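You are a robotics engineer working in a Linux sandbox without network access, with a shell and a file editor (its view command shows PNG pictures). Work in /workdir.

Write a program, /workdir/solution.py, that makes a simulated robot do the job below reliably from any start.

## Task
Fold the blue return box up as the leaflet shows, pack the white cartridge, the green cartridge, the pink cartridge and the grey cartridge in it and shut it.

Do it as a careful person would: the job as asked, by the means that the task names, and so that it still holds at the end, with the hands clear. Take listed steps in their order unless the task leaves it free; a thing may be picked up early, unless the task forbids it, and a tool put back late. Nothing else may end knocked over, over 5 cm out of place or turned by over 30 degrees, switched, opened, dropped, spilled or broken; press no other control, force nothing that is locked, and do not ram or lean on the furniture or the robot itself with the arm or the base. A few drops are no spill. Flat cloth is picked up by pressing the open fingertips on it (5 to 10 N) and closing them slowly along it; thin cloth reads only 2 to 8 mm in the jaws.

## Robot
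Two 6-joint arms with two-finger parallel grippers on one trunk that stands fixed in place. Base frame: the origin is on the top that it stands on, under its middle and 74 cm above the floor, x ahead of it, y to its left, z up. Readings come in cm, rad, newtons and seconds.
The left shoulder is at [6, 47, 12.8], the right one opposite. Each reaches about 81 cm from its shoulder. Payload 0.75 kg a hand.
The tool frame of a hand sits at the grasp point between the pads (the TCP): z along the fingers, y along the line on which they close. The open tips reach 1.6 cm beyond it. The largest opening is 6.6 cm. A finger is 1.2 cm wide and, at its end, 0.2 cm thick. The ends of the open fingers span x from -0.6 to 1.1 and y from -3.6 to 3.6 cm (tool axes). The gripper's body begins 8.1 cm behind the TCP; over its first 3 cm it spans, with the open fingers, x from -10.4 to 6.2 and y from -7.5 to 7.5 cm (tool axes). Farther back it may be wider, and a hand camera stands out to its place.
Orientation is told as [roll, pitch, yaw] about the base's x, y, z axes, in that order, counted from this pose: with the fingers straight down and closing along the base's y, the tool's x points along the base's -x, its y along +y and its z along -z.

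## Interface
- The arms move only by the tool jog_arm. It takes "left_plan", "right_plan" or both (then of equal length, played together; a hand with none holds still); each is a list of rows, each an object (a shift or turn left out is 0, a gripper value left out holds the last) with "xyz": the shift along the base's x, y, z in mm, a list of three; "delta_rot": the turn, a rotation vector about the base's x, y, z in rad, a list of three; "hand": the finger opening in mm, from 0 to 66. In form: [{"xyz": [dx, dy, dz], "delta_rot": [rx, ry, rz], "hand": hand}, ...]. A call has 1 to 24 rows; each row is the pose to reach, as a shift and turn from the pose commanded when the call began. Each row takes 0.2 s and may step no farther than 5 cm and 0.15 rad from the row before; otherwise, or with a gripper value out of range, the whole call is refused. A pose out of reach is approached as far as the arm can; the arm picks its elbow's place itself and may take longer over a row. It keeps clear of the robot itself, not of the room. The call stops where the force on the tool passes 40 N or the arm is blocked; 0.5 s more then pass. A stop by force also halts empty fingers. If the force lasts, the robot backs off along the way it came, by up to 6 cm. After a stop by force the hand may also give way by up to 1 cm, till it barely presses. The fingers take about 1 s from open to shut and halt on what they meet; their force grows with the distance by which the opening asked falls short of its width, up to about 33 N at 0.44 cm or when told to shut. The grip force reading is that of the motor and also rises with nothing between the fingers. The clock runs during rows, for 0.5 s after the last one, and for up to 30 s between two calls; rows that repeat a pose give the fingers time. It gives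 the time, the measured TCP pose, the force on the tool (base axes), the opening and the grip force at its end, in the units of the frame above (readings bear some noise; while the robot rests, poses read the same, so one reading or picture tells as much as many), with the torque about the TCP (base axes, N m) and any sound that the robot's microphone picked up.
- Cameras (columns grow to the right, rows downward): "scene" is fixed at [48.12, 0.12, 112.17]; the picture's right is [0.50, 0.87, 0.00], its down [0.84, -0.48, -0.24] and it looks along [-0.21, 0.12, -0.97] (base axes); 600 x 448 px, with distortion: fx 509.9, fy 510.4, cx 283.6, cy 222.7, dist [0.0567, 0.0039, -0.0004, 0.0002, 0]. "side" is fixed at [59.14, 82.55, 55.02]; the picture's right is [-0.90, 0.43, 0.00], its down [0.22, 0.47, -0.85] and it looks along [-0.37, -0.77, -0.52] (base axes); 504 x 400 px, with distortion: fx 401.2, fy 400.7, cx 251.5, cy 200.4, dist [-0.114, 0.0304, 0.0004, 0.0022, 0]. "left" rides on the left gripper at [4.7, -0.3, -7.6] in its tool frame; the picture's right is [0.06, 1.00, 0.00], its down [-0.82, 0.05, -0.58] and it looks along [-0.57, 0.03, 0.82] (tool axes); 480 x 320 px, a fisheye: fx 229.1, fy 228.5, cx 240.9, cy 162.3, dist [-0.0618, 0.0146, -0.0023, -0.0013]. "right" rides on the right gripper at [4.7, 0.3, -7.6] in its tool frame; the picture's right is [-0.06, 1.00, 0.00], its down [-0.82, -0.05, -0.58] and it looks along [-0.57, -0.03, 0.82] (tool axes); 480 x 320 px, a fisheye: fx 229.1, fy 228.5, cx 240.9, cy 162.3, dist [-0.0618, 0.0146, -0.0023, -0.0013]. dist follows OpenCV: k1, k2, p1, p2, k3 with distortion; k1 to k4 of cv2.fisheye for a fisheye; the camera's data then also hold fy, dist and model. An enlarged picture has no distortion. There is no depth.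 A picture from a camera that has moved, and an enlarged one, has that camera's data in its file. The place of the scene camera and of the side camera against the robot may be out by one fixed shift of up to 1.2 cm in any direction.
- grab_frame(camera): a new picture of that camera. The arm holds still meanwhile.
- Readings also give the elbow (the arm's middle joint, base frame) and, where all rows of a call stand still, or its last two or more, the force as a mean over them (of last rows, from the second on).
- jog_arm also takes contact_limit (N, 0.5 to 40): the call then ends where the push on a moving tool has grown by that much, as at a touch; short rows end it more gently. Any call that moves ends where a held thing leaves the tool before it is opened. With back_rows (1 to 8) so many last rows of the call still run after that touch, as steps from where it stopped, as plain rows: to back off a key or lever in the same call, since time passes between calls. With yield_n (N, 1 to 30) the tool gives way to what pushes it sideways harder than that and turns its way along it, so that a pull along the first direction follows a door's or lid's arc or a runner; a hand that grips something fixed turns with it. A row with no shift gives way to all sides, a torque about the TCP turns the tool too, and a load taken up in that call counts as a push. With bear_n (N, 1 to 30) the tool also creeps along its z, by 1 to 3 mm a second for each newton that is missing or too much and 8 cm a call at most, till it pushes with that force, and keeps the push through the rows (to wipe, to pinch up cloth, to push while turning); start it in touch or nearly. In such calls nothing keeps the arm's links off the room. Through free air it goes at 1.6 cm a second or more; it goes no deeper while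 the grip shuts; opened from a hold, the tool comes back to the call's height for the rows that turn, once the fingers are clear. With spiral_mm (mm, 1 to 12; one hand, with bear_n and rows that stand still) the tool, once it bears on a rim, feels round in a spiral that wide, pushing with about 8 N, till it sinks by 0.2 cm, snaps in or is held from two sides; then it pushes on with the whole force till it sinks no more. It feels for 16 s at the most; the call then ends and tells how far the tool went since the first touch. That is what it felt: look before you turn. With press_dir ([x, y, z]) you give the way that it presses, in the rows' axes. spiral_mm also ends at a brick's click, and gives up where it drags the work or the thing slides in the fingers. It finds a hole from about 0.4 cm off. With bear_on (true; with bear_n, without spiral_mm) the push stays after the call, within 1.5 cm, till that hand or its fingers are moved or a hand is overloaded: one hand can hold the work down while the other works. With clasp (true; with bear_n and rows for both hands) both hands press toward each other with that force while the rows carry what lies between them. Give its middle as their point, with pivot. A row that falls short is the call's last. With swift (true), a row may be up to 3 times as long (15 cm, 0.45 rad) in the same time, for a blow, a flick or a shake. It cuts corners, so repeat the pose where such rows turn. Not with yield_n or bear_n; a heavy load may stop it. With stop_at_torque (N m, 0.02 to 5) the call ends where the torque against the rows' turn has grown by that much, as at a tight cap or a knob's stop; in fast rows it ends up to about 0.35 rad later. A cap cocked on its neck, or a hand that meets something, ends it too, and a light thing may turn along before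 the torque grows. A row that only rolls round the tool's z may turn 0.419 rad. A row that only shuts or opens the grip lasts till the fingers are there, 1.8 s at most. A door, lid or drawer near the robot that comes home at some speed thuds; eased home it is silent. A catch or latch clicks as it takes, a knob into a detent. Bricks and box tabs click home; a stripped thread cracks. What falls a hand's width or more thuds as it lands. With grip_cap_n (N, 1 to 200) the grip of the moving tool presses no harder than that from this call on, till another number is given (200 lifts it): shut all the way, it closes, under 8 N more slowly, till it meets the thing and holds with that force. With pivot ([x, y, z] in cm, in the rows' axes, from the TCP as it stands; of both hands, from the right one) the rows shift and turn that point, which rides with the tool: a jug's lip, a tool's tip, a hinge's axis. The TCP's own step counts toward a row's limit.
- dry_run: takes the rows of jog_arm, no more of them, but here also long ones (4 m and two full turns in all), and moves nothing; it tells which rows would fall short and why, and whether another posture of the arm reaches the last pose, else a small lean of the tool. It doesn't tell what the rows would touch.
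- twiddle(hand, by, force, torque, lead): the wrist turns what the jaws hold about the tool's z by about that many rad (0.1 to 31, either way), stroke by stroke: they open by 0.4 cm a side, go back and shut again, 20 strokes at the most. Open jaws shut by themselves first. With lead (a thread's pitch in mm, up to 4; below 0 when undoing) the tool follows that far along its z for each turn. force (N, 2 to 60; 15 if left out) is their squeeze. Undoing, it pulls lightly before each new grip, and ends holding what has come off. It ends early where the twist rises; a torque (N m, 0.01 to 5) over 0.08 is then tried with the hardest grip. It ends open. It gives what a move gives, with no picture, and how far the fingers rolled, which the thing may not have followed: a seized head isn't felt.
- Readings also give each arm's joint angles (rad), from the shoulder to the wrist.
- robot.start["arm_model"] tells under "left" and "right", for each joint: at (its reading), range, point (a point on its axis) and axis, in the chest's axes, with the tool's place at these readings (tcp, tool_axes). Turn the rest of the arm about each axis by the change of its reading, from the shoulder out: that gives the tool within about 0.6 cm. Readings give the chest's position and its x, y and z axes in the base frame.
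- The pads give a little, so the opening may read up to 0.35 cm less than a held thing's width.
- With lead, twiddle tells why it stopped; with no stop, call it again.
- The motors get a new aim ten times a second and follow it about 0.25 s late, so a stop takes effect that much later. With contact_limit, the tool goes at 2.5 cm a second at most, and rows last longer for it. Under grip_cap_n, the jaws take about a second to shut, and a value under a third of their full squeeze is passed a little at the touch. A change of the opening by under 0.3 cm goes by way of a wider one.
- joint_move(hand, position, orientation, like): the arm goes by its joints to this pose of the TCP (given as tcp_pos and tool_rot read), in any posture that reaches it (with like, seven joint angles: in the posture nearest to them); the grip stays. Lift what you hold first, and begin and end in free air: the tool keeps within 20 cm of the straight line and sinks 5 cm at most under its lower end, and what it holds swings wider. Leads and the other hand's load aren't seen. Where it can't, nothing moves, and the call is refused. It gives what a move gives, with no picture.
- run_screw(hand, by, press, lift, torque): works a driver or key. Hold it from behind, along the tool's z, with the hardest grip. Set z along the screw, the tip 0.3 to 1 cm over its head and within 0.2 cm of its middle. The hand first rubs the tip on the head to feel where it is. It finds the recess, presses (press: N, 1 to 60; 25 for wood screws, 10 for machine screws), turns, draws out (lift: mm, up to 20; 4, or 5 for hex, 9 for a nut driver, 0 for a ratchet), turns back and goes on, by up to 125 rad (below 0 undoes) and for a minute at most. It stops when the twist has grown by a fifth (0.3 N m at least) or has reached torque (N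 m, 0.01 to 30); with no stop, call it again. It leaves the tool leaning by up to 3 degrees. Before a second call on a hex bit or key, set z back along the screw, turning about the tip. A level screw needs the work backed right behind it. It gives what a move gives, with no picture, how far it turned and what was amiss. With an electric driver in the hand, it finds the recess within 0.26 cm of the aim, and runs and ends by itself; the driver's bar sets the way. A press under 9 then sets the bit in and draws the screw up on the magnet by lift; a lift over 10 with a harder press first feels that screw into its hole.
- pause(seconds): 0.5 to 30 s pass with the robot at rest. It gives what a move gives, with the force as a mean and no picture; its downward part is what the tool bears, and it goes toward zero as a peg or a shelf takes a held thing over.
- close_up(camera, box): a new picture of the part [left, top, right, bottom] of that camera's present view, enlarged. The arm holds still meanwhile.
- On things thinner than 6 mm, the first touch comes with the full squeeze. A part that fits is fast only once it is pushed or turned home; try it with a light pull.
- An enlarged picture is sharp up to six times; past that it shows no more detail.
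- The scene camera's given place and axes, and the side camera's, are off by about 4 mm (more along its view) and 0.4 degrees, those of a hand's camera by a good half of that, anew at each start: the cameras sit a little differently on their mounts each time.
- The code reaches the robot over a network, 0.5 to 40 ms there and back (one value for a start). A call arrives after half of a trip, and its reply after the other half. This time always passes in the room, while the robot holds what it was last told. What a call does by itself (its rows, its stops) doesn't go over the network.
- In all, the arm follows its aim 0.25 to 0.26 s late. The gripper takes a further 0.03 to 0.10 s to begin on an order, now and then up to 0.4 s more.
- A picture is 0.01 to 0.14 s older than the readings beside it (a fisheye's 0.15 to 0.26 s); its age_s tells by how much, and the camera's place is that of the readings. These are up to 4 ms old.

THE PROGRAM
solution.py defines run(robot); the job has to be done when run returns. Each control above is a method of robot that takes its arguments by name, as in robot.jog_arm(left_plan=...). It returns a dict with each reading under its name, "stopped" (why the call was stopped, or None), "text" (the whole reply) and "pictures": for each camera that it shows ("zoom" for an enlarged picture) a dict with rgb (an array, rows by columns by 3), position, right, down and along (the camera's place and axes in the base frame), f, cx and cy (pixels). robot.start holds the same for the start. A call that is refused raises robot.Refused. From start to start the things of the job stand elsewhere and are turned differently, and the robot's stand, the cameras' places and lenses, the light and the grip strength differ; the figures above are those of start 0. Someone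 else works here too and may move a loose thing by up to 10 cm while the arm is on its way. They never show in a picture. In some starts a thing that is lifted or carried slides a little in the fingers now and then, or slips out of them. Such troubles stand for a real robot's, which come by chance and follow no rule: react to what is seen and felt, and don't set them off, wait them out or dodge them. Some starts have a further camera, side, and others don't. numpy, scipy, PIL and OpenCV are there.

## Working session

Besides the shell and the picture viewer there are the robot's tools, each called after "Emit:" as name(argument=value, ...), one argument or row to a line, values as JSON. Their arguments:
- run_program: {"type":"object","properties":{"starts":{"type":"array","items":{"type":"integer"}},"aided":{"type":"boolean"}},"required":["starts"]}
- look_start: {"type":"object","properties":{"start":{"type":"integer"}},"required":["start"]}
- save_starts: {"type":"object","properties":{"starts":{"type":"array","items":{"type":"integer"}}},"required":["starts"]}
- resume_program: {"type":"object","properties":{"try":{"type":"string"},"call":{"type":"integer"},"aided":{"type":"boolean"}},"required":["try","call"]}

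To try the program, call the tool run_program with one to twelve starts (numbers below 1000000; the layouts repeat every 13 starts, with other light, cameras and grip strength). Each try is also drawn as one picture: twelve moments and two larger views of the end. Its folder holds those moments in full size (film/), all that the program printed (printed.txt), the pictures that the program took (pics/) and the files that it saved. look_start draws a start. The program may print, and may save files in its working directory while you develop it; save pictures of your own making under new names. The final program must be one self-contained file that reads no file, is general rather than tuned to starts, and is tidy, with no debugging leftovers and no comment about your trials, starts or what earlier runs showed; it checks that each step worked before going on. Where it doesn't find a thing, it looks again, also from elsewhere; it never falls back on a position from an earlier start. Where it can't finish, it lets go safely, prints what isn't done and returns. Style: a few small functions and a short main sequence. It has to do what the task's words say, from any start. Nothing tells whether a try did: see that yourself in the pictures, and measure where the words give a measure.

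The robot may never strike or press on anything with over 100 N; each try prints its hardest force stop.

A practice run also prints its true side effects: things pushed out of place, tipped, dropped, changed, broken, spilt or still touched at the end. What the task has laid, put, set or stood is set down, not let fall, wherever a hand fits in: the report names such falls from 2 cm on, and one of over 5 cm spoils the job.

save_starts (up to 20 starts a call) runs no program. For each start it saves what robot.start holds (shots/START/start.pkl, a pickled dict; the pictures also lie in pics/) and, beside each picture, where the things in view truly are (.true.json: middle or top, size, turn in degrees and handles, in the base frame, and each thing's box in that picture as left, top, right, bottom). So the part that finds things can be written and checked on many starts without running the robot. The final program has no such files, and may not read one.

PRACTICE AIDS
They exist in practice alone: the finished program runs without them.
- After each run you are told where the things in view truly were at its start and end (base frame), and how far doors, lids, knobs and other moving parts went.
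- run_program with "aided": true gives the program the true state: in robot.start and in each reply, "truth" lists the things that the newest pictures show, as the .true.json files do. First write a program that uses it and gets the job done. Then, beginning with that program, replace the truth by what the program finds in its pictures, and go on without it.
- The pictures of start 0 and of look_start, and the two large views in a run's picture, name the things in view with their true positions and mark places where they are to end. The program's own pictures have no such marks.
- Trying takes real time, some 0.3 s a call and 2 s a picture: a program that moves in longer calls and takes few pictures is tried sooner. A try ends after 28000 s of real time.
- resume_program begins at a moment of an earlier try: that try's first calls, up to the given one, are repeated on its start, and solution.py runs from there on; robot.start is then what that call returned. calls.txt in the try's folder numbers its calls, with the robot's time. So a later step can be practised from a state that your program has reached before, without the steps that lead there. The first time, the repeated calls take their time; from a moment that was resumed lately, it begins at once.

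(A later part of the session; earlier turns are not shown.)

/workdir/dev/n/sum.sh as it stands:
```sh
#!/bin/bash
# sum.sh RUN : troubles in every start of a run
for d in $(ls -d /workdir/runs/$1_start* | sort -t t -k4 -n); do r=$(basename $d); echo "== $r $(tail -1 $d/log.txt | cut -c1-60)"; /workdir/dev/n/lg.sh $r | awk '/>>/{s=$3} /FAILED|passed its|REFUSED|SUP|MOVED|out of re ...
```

Emit:
run_program(
  starts=[13,15,16,19,20,21,22,24],
  aided=true,
)

```text
start 13: the program ran to its end; ended at 1046 s after 749 calls; force stops 0; side effects: none; picture: runs/087_start13/film.png
truly, at the start (base frame, cm): blue return box middle [26.3, -10.1, 0.2], turned 69.0 degrees; white cartridge middle [33.4, 44.7, 1.5], turned 168.0 degrees; blue return box inside top [26.0, -9.9, 0.3], turned 69.0 degrees; green cartridge middle [31.7, 38.2, 1.5], turned 162.0 degrees; pink cartridge middle [30.0, 31.8, 1.5], turned 168.0 degrees; grey cartridge middle [28.3, 25.3, 1.5], turned 162.0 degrees; small filter tray middle [30.8, 35.0, 0.6], turned 165.0 degrees; blue return box left front ear middle [30.5, -26.1, 0.2], turned to -0.0 degrees (shut 90.0, open 0.0); blue return box left inner wall middle [18.9, -29.6, 0.2], turned to 0.0 degrees (shut 90.0, open 0.0); blue return box left wall top middle [20.1, -26.4, 0.2], turned to 0.0 degrees (shut 90.0, open 0.0); blue return box left outer wall middle [21.3, -23.2, 0.2], turned to 0.0 degrees (shut 90.0, open 0.0); blue return box right inner wall middle [33.8, 9.5, 0.2], turned to 0.0 degrees (shut 90.0, open 0.0); blue return box front wall middle [35.5, -13.6, 0.2], turned to 0.0 degrees (shut 90.0, open 0.0); blue return box right wall top middle [32.6, 6.3, 0.2], turned to 0.0 degrees (shut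 90.0, open 0.0); blue return box right back ear middle [22.1, 6.0, 0.2], turned to 0.0 degrees (shut 90.0, open 0.0); blue return box right lid wing middle [12.3, 8.2, 0.2], turned to 0.0 degrees (shut 90.0, open 0.0)
truly, at the end (base frame, cm): blue return box middle [26.7, -3.4, 0.2], turned 85.0 degrees; white cartridge middle [23.4, -8.0, 1.4], turned 175.0 degrees; blue return box inside top [26.3, -3.3, 0.3], turned 85.0 degrees; green cartridge middle [29.4, -5.3, 1.4], turned 175.0 degrees; pink cartridge middle [23.5, -1.7, 1.4], turned 175.0 degrees; grey cartridge middle [29.8, 0.8, 1.4], turned 175.0 degrees; small filter tray middle [30.8, 35.0, 0.6], turned 165.0 degrees; blue return box left wall top middle [25.8, -13.9, 6.4], turned to 93.6 degrees (shut 90.0, open 0.0); blue return box left outer wall middle [25.7, -14.2, 3.3], turned to 89.6 degrees (shut 90.0, open 0.0); blue return box left front ear middle [29.4, -14.2, 3.2], turned to 89.6 degrees (shut 90.0, open 0.0); blue return box left inner wall middle [25.8, -13.5, 3.3], turned to 85.7 degrees (shut 90.0, open 0.0); blue return box left lid wing middle [25.8, -12.8, 3.9], turned to 95.6 degrees (shut 90.0, open 0.0); blue return box left back ear middle [22.2, -13.5, 3.1], turned to 89.6 degrees (shut 90.0, open 0.0); blue return box right wall top middle [27.7, 7.1, 6.5], turned to 90.6 degrees (shut 90.0, open 0.0); blue return box right outer wall middle [27.7, 7.4, 3.3], turned to 89.6 degrees (shut 90.0, open 0.0); blue return box right back ear middle [24.1, 7.4, 3.1], turned to 89.6 degrees (shut 90.0, open 0.0)
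truly, parts that move: blue return box left front ear turns from 90 (shut) to 0 (open) degrees: -0 at the start, -19.4 to 126.1 on the way, 89.6 at the end; blue return box left inner wall turns from 90 (shut) to 0 (open) degrees: 0 at the start, 0 to 110 on the way, 85.7 at the end; blue return box left wall top turns from 90 (shut) to 0 (open) degrees: 0 at the start, -0.4 to 98.4 on the way, 93.6 at the end; blue return box left outer wall turns from 90 (shut) to 0 (open) degrees: 0 at the start, -5.7 to 90.4 on the way, 89.6 at the end; blue return box right inner wall turns from 90 (shut) to 0 (open) degrees: 0 at the start, 0 to 110 on the way, 88.7 at the end; blue return box front wall turns from 90 (shut) to 0 (open) degrees: 0 at the start, 0 to 92.1 on the way, 89.8 at the end; blue return box right wall top turns from 90 (shut) to 0 (open) degrees: 0 at the start, -0.2 to 99.4 on the way, 90.6 at the end; blue return box right back ear turns from 90 (shut) to 0 (open) degrees: 0 at the start, -21.7 to 126 on the way, 89.6 at the end
Trying again: the end wall springs open.
Trying again: the end wall springs open.
calls 749

start 15: the program ran to its end; ended at 1040 s after 740 calls; force stops 0; side effects: none; picture: runs/087_start15/film.png
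truly, at the start (base frame, cm): blue return box middle [22.8, -6.9, 0.2], turned 80.0 degrees; white cartridge middle [34.0, 44.6, 1.5], turned -175.0 degrees; blue return box inside top [22.4, -6.8, 0.3], turned 80.0 degrees; green cartridge middle [34.2, 37.9, 1.5], turned 179.0 degrees; pink cartridge middle [34.5, 31.2, 1.5], turned -175.0 degrees; grey cartridge middle [34.7, 24.5, 1.5], turned 179.0 degrees; small filter tray middle [34.4, 34.6, 0.6], turned -178.0 degrees; blue return box left front ear middle [30.1, -21.8, 0.2], turned to -0.0 degrees (shut 90.0, open 0.0); blue return box left inner wall middle [19.3, -27.5, 0.2], turned to 0.0 degrees (shut 90.0, open 0.0); blue return box left wall top middle [19.9, -24.1, 0.2], turned to 0.0 degrees (shut 90.0, open 0.0); blue return box left outer wall middle [20.4, -20.7, 0.2], turned to 0.0 degrees (shut 90.0, open 0.0); blue return box right inner wall middle [26.2, 13.7, 0.2], turned to 0.0 degrees (shut 90.0, open 0.0); blue return box front wall middle [32.4, -8.5, 0.2], turned to 0.0 degrees (shut 90.0, open 0.0); blue return box right wall top middle [25.7, 10.4, 0.2], turned to 0.0 degrees (shut 90.0, open 0.0)
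truly, at the end (base frame, cm): blue return box middle [27.4, -3.6, 0.2], turned 85.0 degrees; white cartridge middle [24.3, -8.3, 1.4], turned 176.0 degrees; blue return box inside top [27.0, -3.6, 0.3], turned 85.0 degrees; green cartridge middle [24.8, -2.0, 1.4], turned 177.0 degrees; pink cartridge middle [29.5, -5.8, 1.4], turned 177.0 degrees; grey cartridge middle [30.6, 1.1, 1.4], turned 176.0 degrees; small filter tray middle [34.4, 34.6, 0.6], turned -178.0 degrees; blue return box left lid wing middle [26.5, -13.1, 9.3], turned to 94.4 degrees (shut 90.0, open 0.0); blue return box left wall top middle [26.5, -14.1, 6.4], turned to 93.4 degrees (shut 90.0, open 0.0); blue return box left outer wall middle [26.5, -14.5, 3.3], turned to 89.6 degrees (shut 90.0, open 0.0); blue return box left front ear middle [30.1, -14.4, 3.1], turned to 89.6 degrees (shut 90.0, open 0.0); blue return box left inner wall middle [26.5, -13.7, 3.3], turned to 86.0 degrees (shut 90.0, open 0.0); blue return box left back ear middle [22.9, -13.8, 3.1], turned to 89.6 degrees (shut 90.0, open 0.0); blue return box tuck flap middle [31.8, -4.0, 17.7], turned to -13.2 degrees (shut 90.0, open 0.0); blue return box right wall top middle [28.2, 6.9, 6.4], turned to 91.6 degrees (shut 90.0, open 0.0); blue return box right lid wing middle [28.0, 5.5, 9.3], turned to 103.3 degrees (shut 90.0, open 0.0)
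truly, parts that move: blue return box left front ear turns from 90 (shut) to 0 (open) degrees: -0 at the start, -18.7 to 117.7 on the way, 89.6 at the end; blue return box left inner wall turns from 90 (shut) to 0 (open) degrees: 0 at the start, 0 to 110.2 on the way, 86 at the end; blue return box left wall top turns from 90 (shut) to 0 (open) degrees: 0 at the start, -0.4 to 98.1 on the way, 93.4 at the end; blue return box left outer wall turns from 90 (shut) to 0 (open) degrees: 0 at the start, -2.4 to 90.5 on the way, 89.6 at the end; blue return box right inner wall turns from 90 (shut) to 0 (open) degrees: 0 at the start, -19.9 to 110.5 on the way, 87.7 at the end; blue return box front wall turns from 90 (shut) to 0 (open) degrees: 0 at the start, 0 to 92.1 on the way, 90.8 at the end; blue return box right wall top turns from 90 (shut) to 0 (open) degrees: 0 at the start, -10 to 98.1 on the way, 91.6 at the end; blue return box left back ear turns from 90 (shut) to 0 (open) degrees: 0 at the start, -7.5 to 123.9 on the way, 89.6 at the end
Trying again: the end wall springs open.
Trying again: the end wall springs open.
Stopped: the tuck flap has not gone in. Not done: shutting the lid.
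calls 740

start 16: the program ran to its end; ended at 314 s after 228 calls; force stops 0; side effects: none; picture: runs/087_start16/film.png
truly, at the start (base frame, cm): blue return box middle [25.6, -5.8, 0.2], turned 63.0 degrees; white cartridge middle [29.5, 45.2, 1.5], turned -153.0 degrees; blue return box inside top [25.3, -5.6, 0.3], turned 63.0 degrees; green cartridge middle [32.2, 39.1, 1.5], turned -159.0 degrees; pink cartridge middle [35.0, 33.0, 1.5], turned -153.0 degrees; grey cartridge middle [37.8, 26.9, 1.5], turned -159.0 degrees; small filter tray middle [33.6, 36.1, 0.6], turned -156.0 degrees; blue return box left front ear middle [28.1, -22.2, 0.2], turned to -0.0 degrees (shut 90.0, open 0.0); blue return box left inner wall middle [16.1, -24.4, 0.2], turned to 0.0 degrees (shut 90.0, open 0.0); blue return box left wall top middle [17.6, -21.3, 0.2], turned to 0.0 degrees (shut 90.0, open 0.0); blue return box right inner wall middle [35.2, 12.8, 0.2], turned to 0.0 degrees (shut 90.0, open 0.0); blue return box left outer wall middle [19.2, -18.2, 0.2], turned to 0.0 degrees (shut 90.0, open 0.0); blue return box front wall middle [34.3, -10.3, 0.2], turned to 0.0 degrees (shut 90.0, open 0.0); blue return box right wall top middle [33.6, 9.8, 0.2], turned to 0.0 degrees (shut 90.0, open 0.0); blue return box right back ear middle [23.2, 10.6, 0.2], turned to 0.0 degrees (shut 90.0, open 0.0); blue return box right lid wing middle [13.7, 13.9, 0.2], turned to 0.0 degrees (shut 90.0, open 0.0)
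truly, at the end (base frame, cm): blue return box middle [25.1, -17.8, 0.2], turned 93.0 degrees; white cartridge middle [29.5, 45.2, 1.5], turned -153.0 degrees; blue return box inside top [24.7, -17.8, 0.3], turned 93.0 degrees; green cartridge middle [32.2, 39.1, 1.5], turned -159.0 degrees; pink cartridge middle [35.0, 33.0, 1.5], turned -153.0 degrees; grey cartridge middle [37.8, 26.9, 1.5], turned -159.0 degrees; blue return box left lid wing middle [13.2, -30.4, 11.7], turned to 0.3 degrees (shut 90.0, open 0.0); blue return box left inner wall middle [26.1, -38.7, 0.2], turned to 0.1 degrees (shut 90.0, open 0.0); blue return box left wall top middle [25.9, -35.2, 0.2], turned to -0.1 degrees (shut 90.0, open 0.0); blue return box left back ear middle [17.7, -31.6, 2.8], turned to -0.9 degrees (shut 90.0, open 0.0); small filter tray middle [33.6, 36.1, 0.6], turned -156.0 degrees; blue return box left front ear middle [34.5, -30.8, 2.3], turned to 0.9 degrees (shut 90.0, open 0.0); blue return box left outer wall middle [25.7, -31.8, 0.2], turned to 0.0 degrees (shut 90.0, open 0.0); blue return box tuck flap middle [8.5, -18.5, 19.8], turned to -0.0 degrees (shut 90.0, open 0.0); blue return box lid middle [12.7, -18.3, 11.6], turned to -0.0 degrees (shut 90.0, open 0.0); blue return box back wall middle [17.0, -18.1, 3.0], turned to 63.1 degrees (shut 90.0, open 0.0)
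truly, parts that move: blue return box left front ear turns from 90 (shut) to 0 (open) degrees: -0 at the start, -0 to 1.1 on the way, 0.9 at the end; blue return box left inner wall turns from 90 (shut) to 0 (open) degrees: 0 at the start, 0 to 1.7 on the way, 0.1 at the end; blue return box left wall top turns from 90 (shut) to 0 (open) degrees: 0 at the start, -0.5 to 1.1 on the way, -0.1 at the end; blue return box right inner wall turns from 90 (shut) to 0 (open) degrees: 0 at the start, 0 to 0 on the way, -0 at the end; blue return box left outer wall turns from 90 (shut) to 0 (open) degrees: 0 at the start, -3.5 to 1.8 on the way, 0 at the end; blue return box front wall turns from 90 (shut) to 0 (open) degrees: 0 at the start, 0 to 89.4 on the way, 45.3 at the end; blue return box right wall top turns from 90 (shut) to 0 (open) degrees: 0 at the start, 0 to 0.2 on the way, 0.1 at the end; blue return box right back ear turns from 90 (shut) to 0 (open) degrees: 0 at the start, -21.5 to 43.4 on the way, 2.7 at the end
Trying again: the flat box did not slide to its place.
Trying again: the front wall does not stand.
Trying again: the front wall's ear is not in the jaws.
Stopped: the front wall does not stand. Not done: the front and back walls, the left end wall, the right end wall, packing, the lid's wings, shutting the lid.
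calls 228

start 19: the program ran to its end; ended at 293 s after 213 calls; force stops 0; side effects: none; picture: runs/087_start19/film.png
truly, at the start (base frame, cm): blue return box middle [26.6, -2.1, 0.2], turned 98.0 degrees; white cartridge middle [36.8, 40.4, 1.5], turned 115.0 degrees; blue return box inside top [26.2, -2.2, 0.3], turned 98.0 degrees; green cartridge middle [30.6, 37.9, 1.5], turned 109.0 degrees; pink cartridge middle [24.4, 35.3, 1.5], turned 115.0 degrees; grey cartridge middle [18.2, 32.8, 1.5], turned 109.0 degrees; small filter tray middle [27.5, 36.6, 0.6], turned 112.0 degrees; blue return box right inner wall middle [23.6, 18.6, 0.2], turned to 0.0 degrees (shut 90.0, open 0.0); blue return box right wall top middle [24.1, 15.2, 0.2], turned to 0.0 degrees (shut 90.0, open 0.0); blue return box left inner wall middle [29.6, -22.8, 0.2], turned to 0.0 degrees (shut 90.0, open 0.0); blue return box right front ear middle [34.3, 12.6, 0.2], turned to -0.0 degrees (shut 90.0, open 0.0); blue return box right outer wall middle [24.6, 11.7, 0.2], turned to 0.0 degrees (shut 90.0, open 0.0); blue return box left wall top middle [29.1, -19.4, 0.2], turned to 0.0 degrees (shut 90.0, open 0.0); blue return box right back ear middle [15.1, 9.8, 0.2], turned to 0.0 degrees (shut 90.0, open 0.0); blue return box left outer wall middle [28.6, -16.0, 0.2], turned to 0.0 degrees (shut 90.0, open 0.0); blue return box left front ear middle [38.1, -14.1, 0.2], turned to -0.0 degrees (shut 90.0, open 0.0)
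truly, at the end (base frame, cm): blue return box middle [24.8, -19.4, 0.2], turned 98.0 degrees; white cartridge middle [36.8, 40.4, 1.5], turned 115.0 degrees; blue return box inside top [24.4, -19.5, 0.3], turned 98.0 degrees; green cartridge middle [30.6, 37.9, 1.5], turned 109.0 degrees; pink cartridge middle [24.4, 35.3, 1.5], turned 115.0 degrees; grey cartridge middle [18.2, 32.8, 1.5], turned 109.0 degrees; blue return box left lid wing middle [14.4, -33.1, 11.8], turned to 0.2 degrees (shut 90.0, open 0.0); blue return box left inner wall middle [27.9, -40.1, 0.2], turned to 0.2 degrees (shut 90.0, open 0.0); blue return box left back ear middle [18.9, -33.9, 2.9], turned to -1.0 degrees (shut 90.0, open 0.0); blue return box left wall top middle [27.4, -36.7, 0.2], turned to -0.2 degrees (shut 90.0, open 0.0); small filter tray middle [27.5, 36.6, 0.6], turned 112.0 degrees; blue return box left outer wall middle [26.9, -33.2, 0.2], turned to 0.0 degrees (shut 90.0, open 0.0); blue return box left front ear middle [35.8, -31.4, 2.0], turned to 0.7 degrees (shut 90.0, open 0.0); blue return box tuck flap middle [8.7, -21.8, 20.0], turned to -0.0 degrees (shut 90.0, open 0.0); blue return box lid middle [12.7, -21.2, 11.7], turned to -0.2 degrees (shut 90.0, open 0.0); blue return box back wall middle [16.9, -20.6, 3.0], turned to 64.1 degrees (shut 90.0, open 0.0)
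truly, parts that move: blue return box right inner wall turns from 90 (shut) to 0 (open) degrees: 0 at the start, 0 to 0 on the way, -0 at the end; blue return box right wall top turns from 90 (shut) to 0 (open) degrees: 0 at the start, 0 to 0.4 on the way, 0.3 at the end; blue return box left inner wall turns from 90 (shut) to 0 (open) degrees: 0 at the start, 0 to 1 on the way, 0.2 at the end; blue return box right front ear turns from 90 (shut) to 0 (open) degrees: -0 at the start, -0 to 45.6 on the way, 13.3 at the end; blue return box right outer wall turns from 90 (shut) to 0 (open) degrees: 0 at the start, 0 to 0.9 on the way, 0 at the end; blue return box left wall top turns from 90 (shut) to 0 (open) degrees: 0 at the start, -0.4 to 1.1 on the way, -0.2 at the end; blue return box right back ear turns from 90 (shut) to 0 (open) degrees: 0 at the start, -21.2 to 43.4 on the way, 2.4 at the end; blue return box left outer wall turns from 90 (shut) to 0 (open) degrees: 0 at the start, -2.4 to 1.8 on the way, 0 at the end
Trying again: the flat box did not slide to its place.
Trying again: the front wall does not stand.
Trying again: the front wall's ear is not in the jaws.
Stopped: the front wall's ear is not in the jaws. Not done: the front and back walls, the left end wall, the right end wall, packing, the lid's wings, shutting the lid.
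calls 213

start 20: the program ran to its end; ended at 515 s after 365 calls; force stops 0; side effects: none; picture: runs/087_start20/film.png
truly, at the start (base frame, cm): blue return box middle [26.3, -7.9, 0.2], turned 114.0 degrees; white cartridge middle [30.5, 45.3, 1.5], turned 151.0 degrees; blue return box inside top [25.9, -8.1, 0.3], turned 114.0 degrees; green cartridge middle [26.9, 39.7, 1.5], turned 145.0 degrees; pink cartridge middle [23.3, 34.0, 1.5], turned 151.0 degrees; grey cartridge middle [19.7, 28.4, 1.5], turned 145.0 degrees; blue return box left inner wall middle [34.7, -27.1, 0.2], turned to 0.0 degrees (shut 90.0, open 0.0); small filter tray middle [25.1, 36.8, 0.6], turned 148.0 degrees; blue return box left wall top middle [33.3, -24.0, 0.2], turned to 0.0 degrees (shut 90.0, open 0.0); blue return box left outer wall middle [31.9, -20.8, 0.2], turned to 0.0 degrees (shut 90.0, open 0.0); blue return box left back ear middle [22.8, -24.2, 0.2], turned to 0.0 degrees (shut 90.0, open 0.0); blue return box left front ear middle [40.6, -16.4, 0.2], turned to -0.0 degrees (shut 90.0, open 0.0); blue return box left lid wing middle [13.2, -26.8, 0.2], turned to 0.0 degrees (shut 90.0, open 0.0); blue return box right front ear middle [29.7, 8.3, 0.2], turned to -0.0 degrees (shut 90.0, open 0.0); blue return box right inner wall middle [17.9, 11.2, 0.2], turned to 0.0 degrees (shut 90.0, open 0.0); blue return box right wall top middle [19.3, 8.1, 0.2], turned to 0.0 degrees (shut 90.0, open 0.0)
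truly, at the end (base frame, cm): blue return box middle [30.6, -2.7, 0.2], turned 87.0 degrees; white cartridge middle [30.5, 45.3, 1.5], turned 151.0 degrees; blue return box inside top [30.2, -2.6, 0.3], turned 87.0 degrees; green cartridge middle [26.9, 39.7, 1.5], turned 145.0 degrees; pink cartridge middle [23.3, 34.0, 1.5], turned 151.0 degrees; grey cartridge middle [19.7, 28.4, 1.5], turned 145.0 degrees; small filter tray middle [25.1, 36.8, 0.6], turned 148.0 degrees; blue return box left inner wall middle [29.5, -23.6, 0.3], turned to 0.1 degrees (shut 90.0, open 0.0); blue return box left lid wing middle [19.1, -14.1, 12.4], turned to -1.2 degrees (shut 90.0, open 0.0); blue return box left wall top middle [29.7, -20.1, 0.2], turned to 0.0 degrees (shut 90.0, open 0.0); blue return box left back ear middle [25.0, -14.1, 3.9], turned to 66.0 degrees (shut 90.0, open 0.0); blue return box left front ear middle [34.7, -15.1, 3.5], turned to 54.4 degrees (shut 90.0, open 0.0); blue return box left outer wall middle [29.9, -16.7, 0.2], turned to 0.7 degrees (shut 90.0, open 0.0); blue return box right lid wing middle [20.5, 9.9, 12.4], turned to 3.6 degrees (shut 90.0, open 0.0); blue return box right wall top middle [31.4, 12.1, 5.4], turned to 51.4 degrees (shut 90.0, open 0.0); blue return box right inner wall middle [31.3, 9.1, 6.7], turned to 58.6 degrees (shut 90.0, open 0.0)
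truly, parts that move: blue return box left inner wall turns from 90 (shut) to 0 (open) degrees: 0 at the start, 0 to 3.5 on the way, 0.1 at the end; blue return box left wall top turns from 90 (shut) to 0 (open) degrees: 0 at the start, -0.4 to 2 on the way, 0 at the end; blue return box left outer wall turns from 90 (shut) to 0 (open) degrees: 0 at the start, -7.1 to 2.7 on the way, 0.7 at the end; blue return box left back ear turns from 90 (shut) to 0 (open) degrees: 0 at the start, -10.9 to 124.8 on the way, 66 at the end; blue return box left front ear turns from 90 (shut) to 0 (open) degrees: -0 at the start, -19 to 71.8 on the way, 54.4 at the end; blue return box left lid wing turns from 90 (shut) to 0 (open) degrees: 0 at the start, -1.5 to 1.2 on the way, -1.2 at the end; blue return box right front ear turns from 90 (shut) to 0 (open) degrees: -0 at the start, -20.3 to 93.7 on the way, 89.3 at the end; blue return box right inner wall turns from 90 (shut) to 0 (open) degrees: 0 at the start, 0 to 114.1 on the way, 58.6 at the end
Trying again: the end wall springs open.
Trying again: the end wall springs open.
Stopped: the end wall springs open. Not done: the left end wall, the right end wall, packing, the lid's wings, shutting the lid.
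calls 365

start 21: the program ran to its end; ended at 1164 s after 827 calls; force stops 0; side effects: none; picture: runs/087_start21/film.png
truly, at the start (base frame, cm): blue return box middle [26.2, -9.1, 0.2], turned 93.0 degrees; white cartridge middle [3.0, 21.6, 1.5], turned -58.0 degrees; blue return box inside top [25.8, -9.1, 0.3], turned 93.0 degrees; green cartridge middle [8.9, 24.9, 1.5], turned -64.0 degrees; pink cartridge middle [14.7, 28.2, 1.5], turned -58.0 degrees; grey cartridge middle [20.6, 31.5, 1.5], turned -64.0 degrees; blue return box left inner wall middle [27.3, -30.0, 0.2], turned to 0.0 degrees (shut 90.0, open 0.0); blue return box left wall top middle [27.1, -26.5, 0.2], turned to 0.0 degrees (shut 90.0, open 0.0); blue return box left front ear middle [36.6, -22.0, 0.2], turned to -0.0 degrees (shut 90.0, open 0.0); blue return box left outer wall middle [26.9, -23.1, 0.2], turned to 0.0 degrees (shut 90.0, open 0.0); blue return box left back ear middle [17.3, -23.1, 0.2], turned to 0.0 degrees (shut 90.0, open 0.0); small filter tray middle [11.8, 26.5, 0.6], turned -61.0 degrees; blue return box right inner wall middle [25.0, 11.8, 0.2], turned to 0.0 degrees (shut 90.0, open 0.0); blue return box front wall middle [35.9, -8.5, 0.2], turned to 0.0 degrees (shut 90.0, open 0.0); blue return box right wall top middle [25.2, 8.4, 0.2], turned to 0.0 degrees (shut 90.0, open 0.0)
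truly, at the end (base frame, cm): blue return box middle [26.3, -3.3, 0.2], turned 86.0 degrees; white cartridge middle [23.1, -8.1, 1.4], turned -2.0 degrees; blue return box inside top [25.9, -3.3, 0.3], turned 86.0 degrees; green cartridge middle [23.5, -1.4, 1.4], turned -3.0 degrees; pink cartridge middle [28.5, -5.0, 1.4], turned -3.0 degrees; grey cartridge middle [28.9, 1.1, 1.4], turned -3.0 degrees; small filter tray middle [11.8, 26.5, 0.6], turned -61.0 degrees; blue return box left wall top middle [25.6, -13.8, 6.4], turned to 92.3 degrees (shut 90.0, open 0.0); blue return box left outer wall middle [25.6, -14.1, 3.3], turned to 89.6 degrees (shut 90.0, open 0.0); blue return box left front ear middle [29.3, -14.0, 3.2], turned to 89.6 degrees (shut 90.0, open 0.0); blue return box left inner wall middle [25.6, -13.4, 3.3], turned to 87.1 degrees (shut 90.0, open 0.0); blue return box left lid wing middle [25.7, -12.8, 3.9], turned to 94.9 degrees (shut 90.0, open 0.0); blue return box left back ear middle [22.0, -13.6, 3.1], turned to 89.6 degrees (shut 90.0, open 0.0); blue return box right wall top middle [26.9, 7.2, 6.5], turned to 89.5 degrees (shut 90.0, open 0.0); blue return box right outer wall middle [26.9, 7.5, 3.3], turned to 89.6 degrees (shut 90.0, open 0.0); blue return box right back ear middle [23.3, 7.4, 3.1], turned to 89.6 degrees (shut 90.0, open 0.0)
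truly, parts that move: blue return box left inner wall turns from 90 (shut) to 0 (open) degrees: 0 at the start, 0 to 108.8 on the way, 87.1 at the end; blue return box left wall top turns from 90 (shut) to 0 (open) degrees: 0 at the start, -0.4 to 98.4 on the way, 92.3 at the end; blue return box left front ear turns from 90 (shut) to 0 (open) degrees: -0 at the start, -18.7 to 90.6 on the way, 89.6 at the end; blue return box left outer wall turns from 90 (shut) to 0 (open) degrees: 0 at the start, -4.6 to 90.4 on the way, 89.6 at the end; blue return box left back ear turns from 90 (shut) to 0 (open) degrees: 0 at the start, -9.3 to 120.1 on the way, 89.6 at the end; blue return box right inner wall turns from 90 (shut) to 0 (open) degrees: 0 at the start, -0.1 to 110.8 on the way, 89.8 at the end; blue return box front wall turns from 90 (shut) to 0 (open) degrees: 0 at the start, 0 to 92.1 on the way, 89.4 at the end; blue return box right wall top turns from 90 (shut) to 0 (open) degrees: 0 at the start, 0 to 98.2 on the way, 89.5 at the end
Trying again: the end flap does not stay up.
Trying again: the end wall springs open.
Trying again: the end wall springs open.
Trying again: the end wall springs open.
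calls 827

start 22: the program ran to its end; ended at 520 s after 361 calls; force stops 0; side effects: none; picture: runs/087_start22/film.png
truly, at the start (base frame, cm): blue return box middle [25.5, -5.5, 0.2], turned 64.0 degrees; white cartridge middle [30.4, 46.5, 1.5], turned 166.0 degrees; blue return box inside top [25.1, -5.4, 0.3], turned 64.0 degrees; green cartridge middle [28.5, 40.1, 1.5], turned 160.0 degrees; pink cartridge middle [26.6, 33.7, 1.5], turned 166.0 degrees; grey cartridge middle [24.6, 27.3, 1.5], turned 160.0 degrees; small filter tray middle [27.5, 36.9, 0.6], turned 163.0 degrees; blue return box left front ear middle [28.4, -21.9, 0.2], turned to -0.0 degrees (shut 90.0, open 0.0); blue return box left inner wall middle [16.4, -24.4, 0.2], turned to 0.0 degrees (shut 90.0, open 0.0); blue return box left wall top middle [17.9, -21.3, 0.2], turned to 0.0 degrees (shut 90.0, open 0.0); blue return box left outer wall middle [19.4, -18.1, 0.2], turned to 0.0 degrees (shut 90.0, open 0.0); blue return box front wall middle [34.3, -9.8, 0.2], turned to 0.0 degrees (shut 90.0, open 0.0); blue return box right inner wall middle [34.5, 13.3, 0.2], turned to 0.0 degrees (shut 90.0, open 0.0)
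truly, at the end (base frame, cm): blue return box middle [29.2, -5.0, 0.2], turned 87.0 degrees; white cartridge middle [30.4, 46.5, 1.5], turned 166.0 degrees; blue return box inside top [28.8, -5.0, 0.3], turned 87.0 degrees; green cartridge middle [28.5, 40.1, 1.5], turned 160.0 degrees; pink cartridge middle [26.6, 33.7, 1.5], turned 166.0 degrees; grey cartridge middle [24.6, 27.3, 1.5], turned 160.0 degrees; small filter tray middle [27.5, 36.9, 0.6], turned 163.0 degrees; blue return box left inner wall middle [28.0, -25.9, 0.3], turned to -0.0 degrees (shut 90.0, open 0.0); blue return box left lid wing middle [15.9, -16.3, 11.6], turned to 1.2 degrees (shut 90.0, open 0.0); blue return box left wall top middle [28.2, -22.4, 0.2], turned to -0.0 degrees (shut 90.0, open 0.0); blue return box left back ear middle [23.2, -16.4, 4.0], turned to 64.5 degrees (shut 90.0, open 0.0); blue return box left outer wall middle [28.4, -19.0, 0.2], turned to 0.7 degrees (shut 90.0, open 0.0); blue return box left front ear middle [32.9, -16.5, 3.6], turned to 74.5 degrees (shut 90.0, open 0.0); blue return box right lid wing middle [17.2, 7.8, 11.5], turned to -1.3 degrees (shut 90.0, open 0.0); blue return box right wall top middle [30.1, 9.8, 5.4], turned to 42.3 degrees (shut 90.0, open 0.0); blue return box tuck flap middle [11.6, -4.0, 19.2], turned to -0.0 degrees (shut 90.0, open 0.0)
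truly, parts that move: blue return box left front ear turns from 90 (shut) to 0 (open) degrees: -0 at the start, -14.1 to 129.9 on the way, 74.5 at the end; blue return box left inner wall turns from 90 (shut) to 0 (open) degrees: 0 at the start, 0 to 1.1 on the way, -0 at the end; blue return box left wall top turns from 90 (shut) to 0 (open) degrees: 0 at the start, -0.4 to 0.7 on the way, -0 at the end; blue return box left outer wall turns from 90 (shut) to 0 (open) degrees: 0 at the start, -2.4 to 2.8 on the way, 0.7 at the end; blue return box front wall turns from 90 (shut) to 0 (open) degrees: 0 at the start, 0 to 117.6 on the way, 80 at the end; blue return box right inner wall turns from 90 (shut) to 0 (open) degrees: 0 at the start, 0 to 115.1 on the way, 68.3 at the end; blue return box left back ear turns from 90 (shut) to 0 (open) degrees: 0 at the start, -6.9 to 118.7 on the way, 64.5 at the end; blue return box left lid wing turns from 90 (shut) to 0 (open) degrees: 0 at the start, 0 to 1.4 on the way, 1.2 at the end
Trying again: the end wall springs open.
Trying again: the end wall springs open.
Stopped: the end wall springs open. Not done: the left end wall, the right end wall, packing, the lid's wings, shutting the lid.
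calls 361

start 24: the program ran to its end; ended at 1132 s after 799 calls; force stops 0; side effects: none; picture: runs/087_start24/film.png
truly, at the start (base frame, cm): blue return box middle [24.8, -9.1, 0.2], turned 115.0 degrees; white cartridge middle [13.1, 33.0, 1.5], turned -82.0 degrees; blue return box inside top [24.4, -9.3, 0.3], turned 115.0 degrees; green cartridge middle [19.8, 33.7, 1.5], turned -88.0 degrees; pink cartridge middle [26.5, 34.3, 1.5], turned -82.0 degrees; grey cartridge middle [33.2, 34.9, 1.5], turned -88.0 degrees; blue return box left inner wall middle [33.6, -28.1, 0.2], turned to 0.0 degrees (shut 90.0, open 0.0); blue return box left wall top middle [32.2, -25.0, 0.2], turned to 0.0 degrees (shut 90.0, open 0.0); small filter tray middle [23.2, 34.0, 0.6], turned -85.0 degrees; blue return box left outer wall middle [30.7, -21.8, 0.2], turned to 0.0 degrees (shut 90.0, open 0.0); blue return box left back ear middle [21.7, -25.4, 0.2], turned to 0.0 degrees (shut 90.0, open 0.0); blue return box left front ear middle [39.2, -17.3, 0.2], turned to -0.0 degrees (shut 90.0, open 0.0); blue return box left lid wing middle [12.1, -28.3, 0.2], turned to 0.0 degrees (shut 90.0, open 0.0); blue return box right front ear middle [27.9, 7.2, 0.2], turned to -0.0 degrees (shut 90.0, open 0.0); blue return box right inner wall middle [15.9, 9.8, 0.2], turned to 0.0 degrees (shut 90.0, open 0.0); blue return box right wall top middle [17.4, 6.7, 0.2], turned to 0.0 degrees (shut 90.0, open 0.0)
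truly, at the end (base frame, cm): blue return box middle [27.1, -3.7, 0.2], turned 84.0 degrees; white cartridge middle [23.9, -8.2, 1.4], turned -5.0 degrees; blue return box inside top [26.7, -3.7, 0.3], turned 84.0 degrees; green cartridge middle [24.0, -1.7, 1.4], turned -6.0 degrees; pink cartridge middle [29.0, -5.7, 1.4], turned -6.0 degrees; grey cartridge middle [30.0, 0.5, 1.4], turned -6.0 degrees; small filter tray middle [23.1, 34.0, 0.6], turned -85.0 degrees; blue return box left lid wing middle [26.1, -13.2, 9.3], turned to 95.1 degrees (shut 90.0, open 0.0); blue return box left wall top middle [26.0, -14.2, 6.4], turned to 93.6 degrees (shut 90.0, open 0.0); blue return box left outer wall middle [26.0, -14.5, 3.3], turned to 89.6 degrees (shut 90.0, open 0.0); blue return box left front ear middle [29.6, -14.6, 3.2], turned to 89.6 degrees (shut 90.0, open 0.0); blue return box left inner wall middle [26.1, -13.8, 3.3], turned to 85.7 degrees (shut 90.0, open 0.0); blue return box left back ear middle [22.4, -13.8, 3.1], turned to 89.6 degrees (shut 90.0, open 0.0); blue return box tuck flap middle [31.5, -4.2, 17.7], turned to -15.7 degrees (shut 90.0, open 0.0); blue return box right wall top middle [28.2, 6.7, 6.5], turned to 91.0 degrees (shut 90.0, open 0.0); blue return box right lid wing middle [28.0, 5.4, 9.3], turned to 103.3 degrees (shut 90.0, open 0.0)
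truly, parts that move: blue return box left inner wall turns from 90 (shut) to 0 (open) degrees: 0 at the start, 0 to 106.2 on the way, 85.7 at the end; blue return box left wall top turns from 90 (shut) to 0 (open) degrees: 0 at the start, -0.4 to 98.2 on the way, 93.6 at the end; blue return box left outer wall turns from 90 (shut) to 0 (open) degrees: 0 at the start, -2.5 to 90.6 on the way, 89.6 at the end; blue return box left back ear turns from 90 (shut) to 0 (open) degrees: 0 at the start, -7.1 to 128.5 on the way, 89.6 at the end; blue return box left front ear turns from 90 (shut) to 0 (open) degrees: -0 at the start, -16.2 to 125.3 on the way, 89.6 at the end; blue return box left lid wing turns from 90 (shut) to 0 (open) degrees: 0 at the start, 0 to 172 on the way, 95.1 at the end; blue return box right front ear turns from 90 (shut) to 0 (open) degrees: -0 at the start, -21.2 to 113 on the way, 89.6 at the end; blue return box right inner wall turns from 90 (shut) to 0 (open) degrees: 0 at the start, -16.2 to 110.3 on the way, 88.4 at the end
Trying again: the end wall springs open.
Trying again: the end wall's tabs have not clicked home.
Trying again: the end wall's tabs have not clicked home.
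Trying again: the end wall springs open.
Stopped: the tuck flap has not gone in. Not done: shutting the lid.
calls 799
```

```bash
cd /workdir; dev/n/sum.sh 087
```

```text
== 087_start13 747    grip 2.5 r tip [-14.8  -3.7  18.9] F [ 1. -0. -4.] ga
drag['left', 233 look [28 -3.8 89.2] tilt 1 SUP 85.0 fe+=73/84 F=90/88 o+=46/40
look_at_flap['left'] 316 look l [29.7 -6.2 85.3] MOVED 2.7 L=2/-0 i+=35/13 o+=52 t+=33/54 be-=66/103 fe-=74/118
look_at_flap['left'] 316 FAILED roll_end the end wall springs open
look_at_flap['right'] 450 FAILED roll_end the end wall springs open
drag['left', 624 look [29.8 -1.5 93] SUP 78.0
== 087_start15 738    grip 2.5 r tip [-18.3  -4.8  12.6] F [-1.  1. -1.] ga
look_at_flap['left'] 301 look l [29.4 -6.5 89] MOVED 2.6 L=2/-0 i+=0/0 o+=36 t+=1/1 be-=67/111 fe-=71/116
look_at_flap['left'] 331 FAILED roll_end the end wall springs open
look_at_flap['right'] 461 FAILED roll_end the end wall springs open
leave_lid[] 713 look [28.1 -2.8 86] err [1.4 0.6 -0] SUP 42.0 L=77/75 w+=170/172 T=100/-13
leave_lid[] 718 look r [28.2 -3.5 86] err [1.4 -0 -0] SUP 82.5
press_end['right', 732 FAILED leave_lid the tuck flap has not gone in
press_end['right', 732 FAILED shut the tuck flap has not gone in
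== 087_start16 226    grip 2.5 r tip [-20.6   0.    0.7] F [4. 0. 3.] gap 2
square_up[] 24 look [25.5 -16.9 88.5] MOVED 2.2
square_up[] 24 FAILED square_up the flat box did not slide to its place
pry_ear[-1] 156 ! left hand out of reach, approached as far as the arm can: row 3 (row 3: the arm can't take that pose from this p
pry_ear[-1] 163 FAILED fold_wall the front wall does not stand
pry_ear[-1] 187 FAILED fold_wall the front wall's ear is not in the jaws
pry_ear[-1] 213 ! left hand out of reach, approached as far as the arm can: row 2 (row 2: the arm can't take that pose from this p
pry_ear[-1] 220 FAILED fold_wall the front wall does not stand
pry_ear[-1] 220 FAILED fold_walls the front wall does not stand
== 087_start19 211    grip 2.5 r tip [-20.6  -0.1   0.8] F [-2.  0. -4.] ga
square_up[] 24 FAILED square_up the flat box did not slide to its place
pry_ear[-1] 147 ! left hand out of reach, approached as far as the arm can: row 5 (row 5: joint 4 at its end (1 is at the shoulder
pry_ear[-1] 154 FAILED fold_wall the front wall does not stand
pry_ear[-1] 179 FAILED fold_wall the front wall's ear is not in the jaws
pry_ear[-1] 205 FAILED fold_wall the front wall's ear is not in the jaws
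pry_ear[-1] 205 FAILED fold_walls the front wall's ear is not in the jaws
== 087_start20 363    grip 6.6 r tip [-9.2 -1.2  6.9] F [-3.  0. -0.] gap 6
hold_front['left', 210 look [28.9 -3.7 89] err [0.8 0.3 -0] SUP 61.5 fe+=75/77 F=90/81
drag['left', 222 look [27.8 -3.8 88.9] err [-0.4 0.1 -0.1] SUP 69.0 fe+=75/85 F=90/89 o+=47/40
lie_across_ears[] 249 look [28.9 -4.1 87.8] SUP 78.0 be+=64/88 B=89 o+=47/34 be-=66/75 fe-=69/64
look_at_flap['left'] 302 FAILED roll_end the end wall springs open
look_at_flap['left'] 331 FAILED roll_end the end wall springs open
look_at_flap['left'] 357 FAILED roll_end the end wall springs open
look_at_flap['left'] 357 FAILED fold_left_end the end wall springs open
== 087_start21 825    grip 2.52 r tip [-15.2  -4.   18.4] F [-4. -1. -5.] g
hold_front['left', 212 look [28 -3.8 88.8] SUP 82.0 fe+=72/77 F=90/80
look_at_flap['left'] 315 look l [29.2 -7.9 88.9] err [0.3 -3.6 0.9] MOVED 4.0 i+=14/14 o+=22 t+=14/17 be-=64/77 fe-=75/75
look_at_flap['left'] 315 FAILED lift_end the end flap does not stay up
lift_end['left'] 317 look [29.3 -6.3 88.7] err [0.3 -2 0.7] SUP 64.0 o+=22/44
lift_end['left'] 325 look l [29.2 -5.9 88.7] err [0.3 -1.6 0.7] SUP 66.5
look_at_flap['left'] 366 FAILED roll_end the end wall springs open
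look_at_flap['left'] 394 FAILED roll_end the end wall springs open
roll_end['left'] 396 look [29.4 -4.2 87.7] tilt 2 SUP 89.5
look_at_flap['right'] 530 FAILED roll_end the end wall springs open
drag['left', 568 look [27.2 3 90.6] SUP 77.0 be-=90 fe-=90 o-=90 t-=90 i-=90/87
== 087_start22 359    grip 6.6 r tip [-6.7 -1.3  7. ] F [ 2.  0. -2.] gap 6
hold_front['left', 210 look [28.1 -3.8 88.7] SUP 89.0 fe+=69/76 F=90/79
lie_across_ears[] 248 look [28.8 -4.6 87.3] err [-0.1 -0.8 0.3] SUP 59.5 be+=66/88 B=89 o+=45/33 be-=65/72
look_at_flap['left'] 297 look l [29.4 -5.9 87.1] MOVED 2.4 L=-8/-10 i+=23/13 o+=51 t+=24/36 be-=65/107 fe-=74/121
look_at_flap['left'] 297 FAILED roll_end the end wall springs open
look_at_flap['left'] 324 FAILED roll_end the end wall springs open
look_at_flap['left'] 353 FAILED roll_end the end wall springs open
look_at_flap['left'] 353 FAILED fold_left_end the end wall springs open
== 087_start24 797    grip 2.5 r tip [-18.7  -3.2  12.7] F [-2. -1. -1.] ga
hold_front['left', 209 look [29.1 -3.9 88.5] err [0.8 -0 0.5] SUP 76.5 fe+=75/77 F=90/80
lie_across_ears[] 248 look [29 -1.4 83.2] err [0.1 2.7 -3.8] SUP 64.0 MOVED 2.7 be+=66/88 B=91 be-=67/76 fe-=71/69
crease_ears['left'] 261 look l [28.9 -4 87.6] MOVED 2.2
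look_at_flap['left'] 306 look l [29.8 -7.4 84.4] MOVED 3.6 B=91/89 L=1/-8 F=90/85 i+=3/2 o+=46 t+=1/1 be-=67/123 fe-=71/88 w-=/12
look_at_flap['left'] 306 FAILED roll_end the end wall springs open
press_end['left', 343 FAILED roll_end the end wall's tabs have not clicked home
drag['left', 387 look [30.4 -7.3 82.9] err [0.3 -0 -0.1] SUP 88.5 i+=90/87 be-=67/73 fe-=71/72
press_end['right', 488 FAILED roll_end the end wall's tabs have not clicked home
roll_end['right'] 490 look [27 0.3 90.3] err [-0 -2.9 0.3] SUP 35.0 MOVED 2.9 t-=90/57 i-=90/57
look_at_flap['right'] 511 FAILED roll_end the end wall springs open
```

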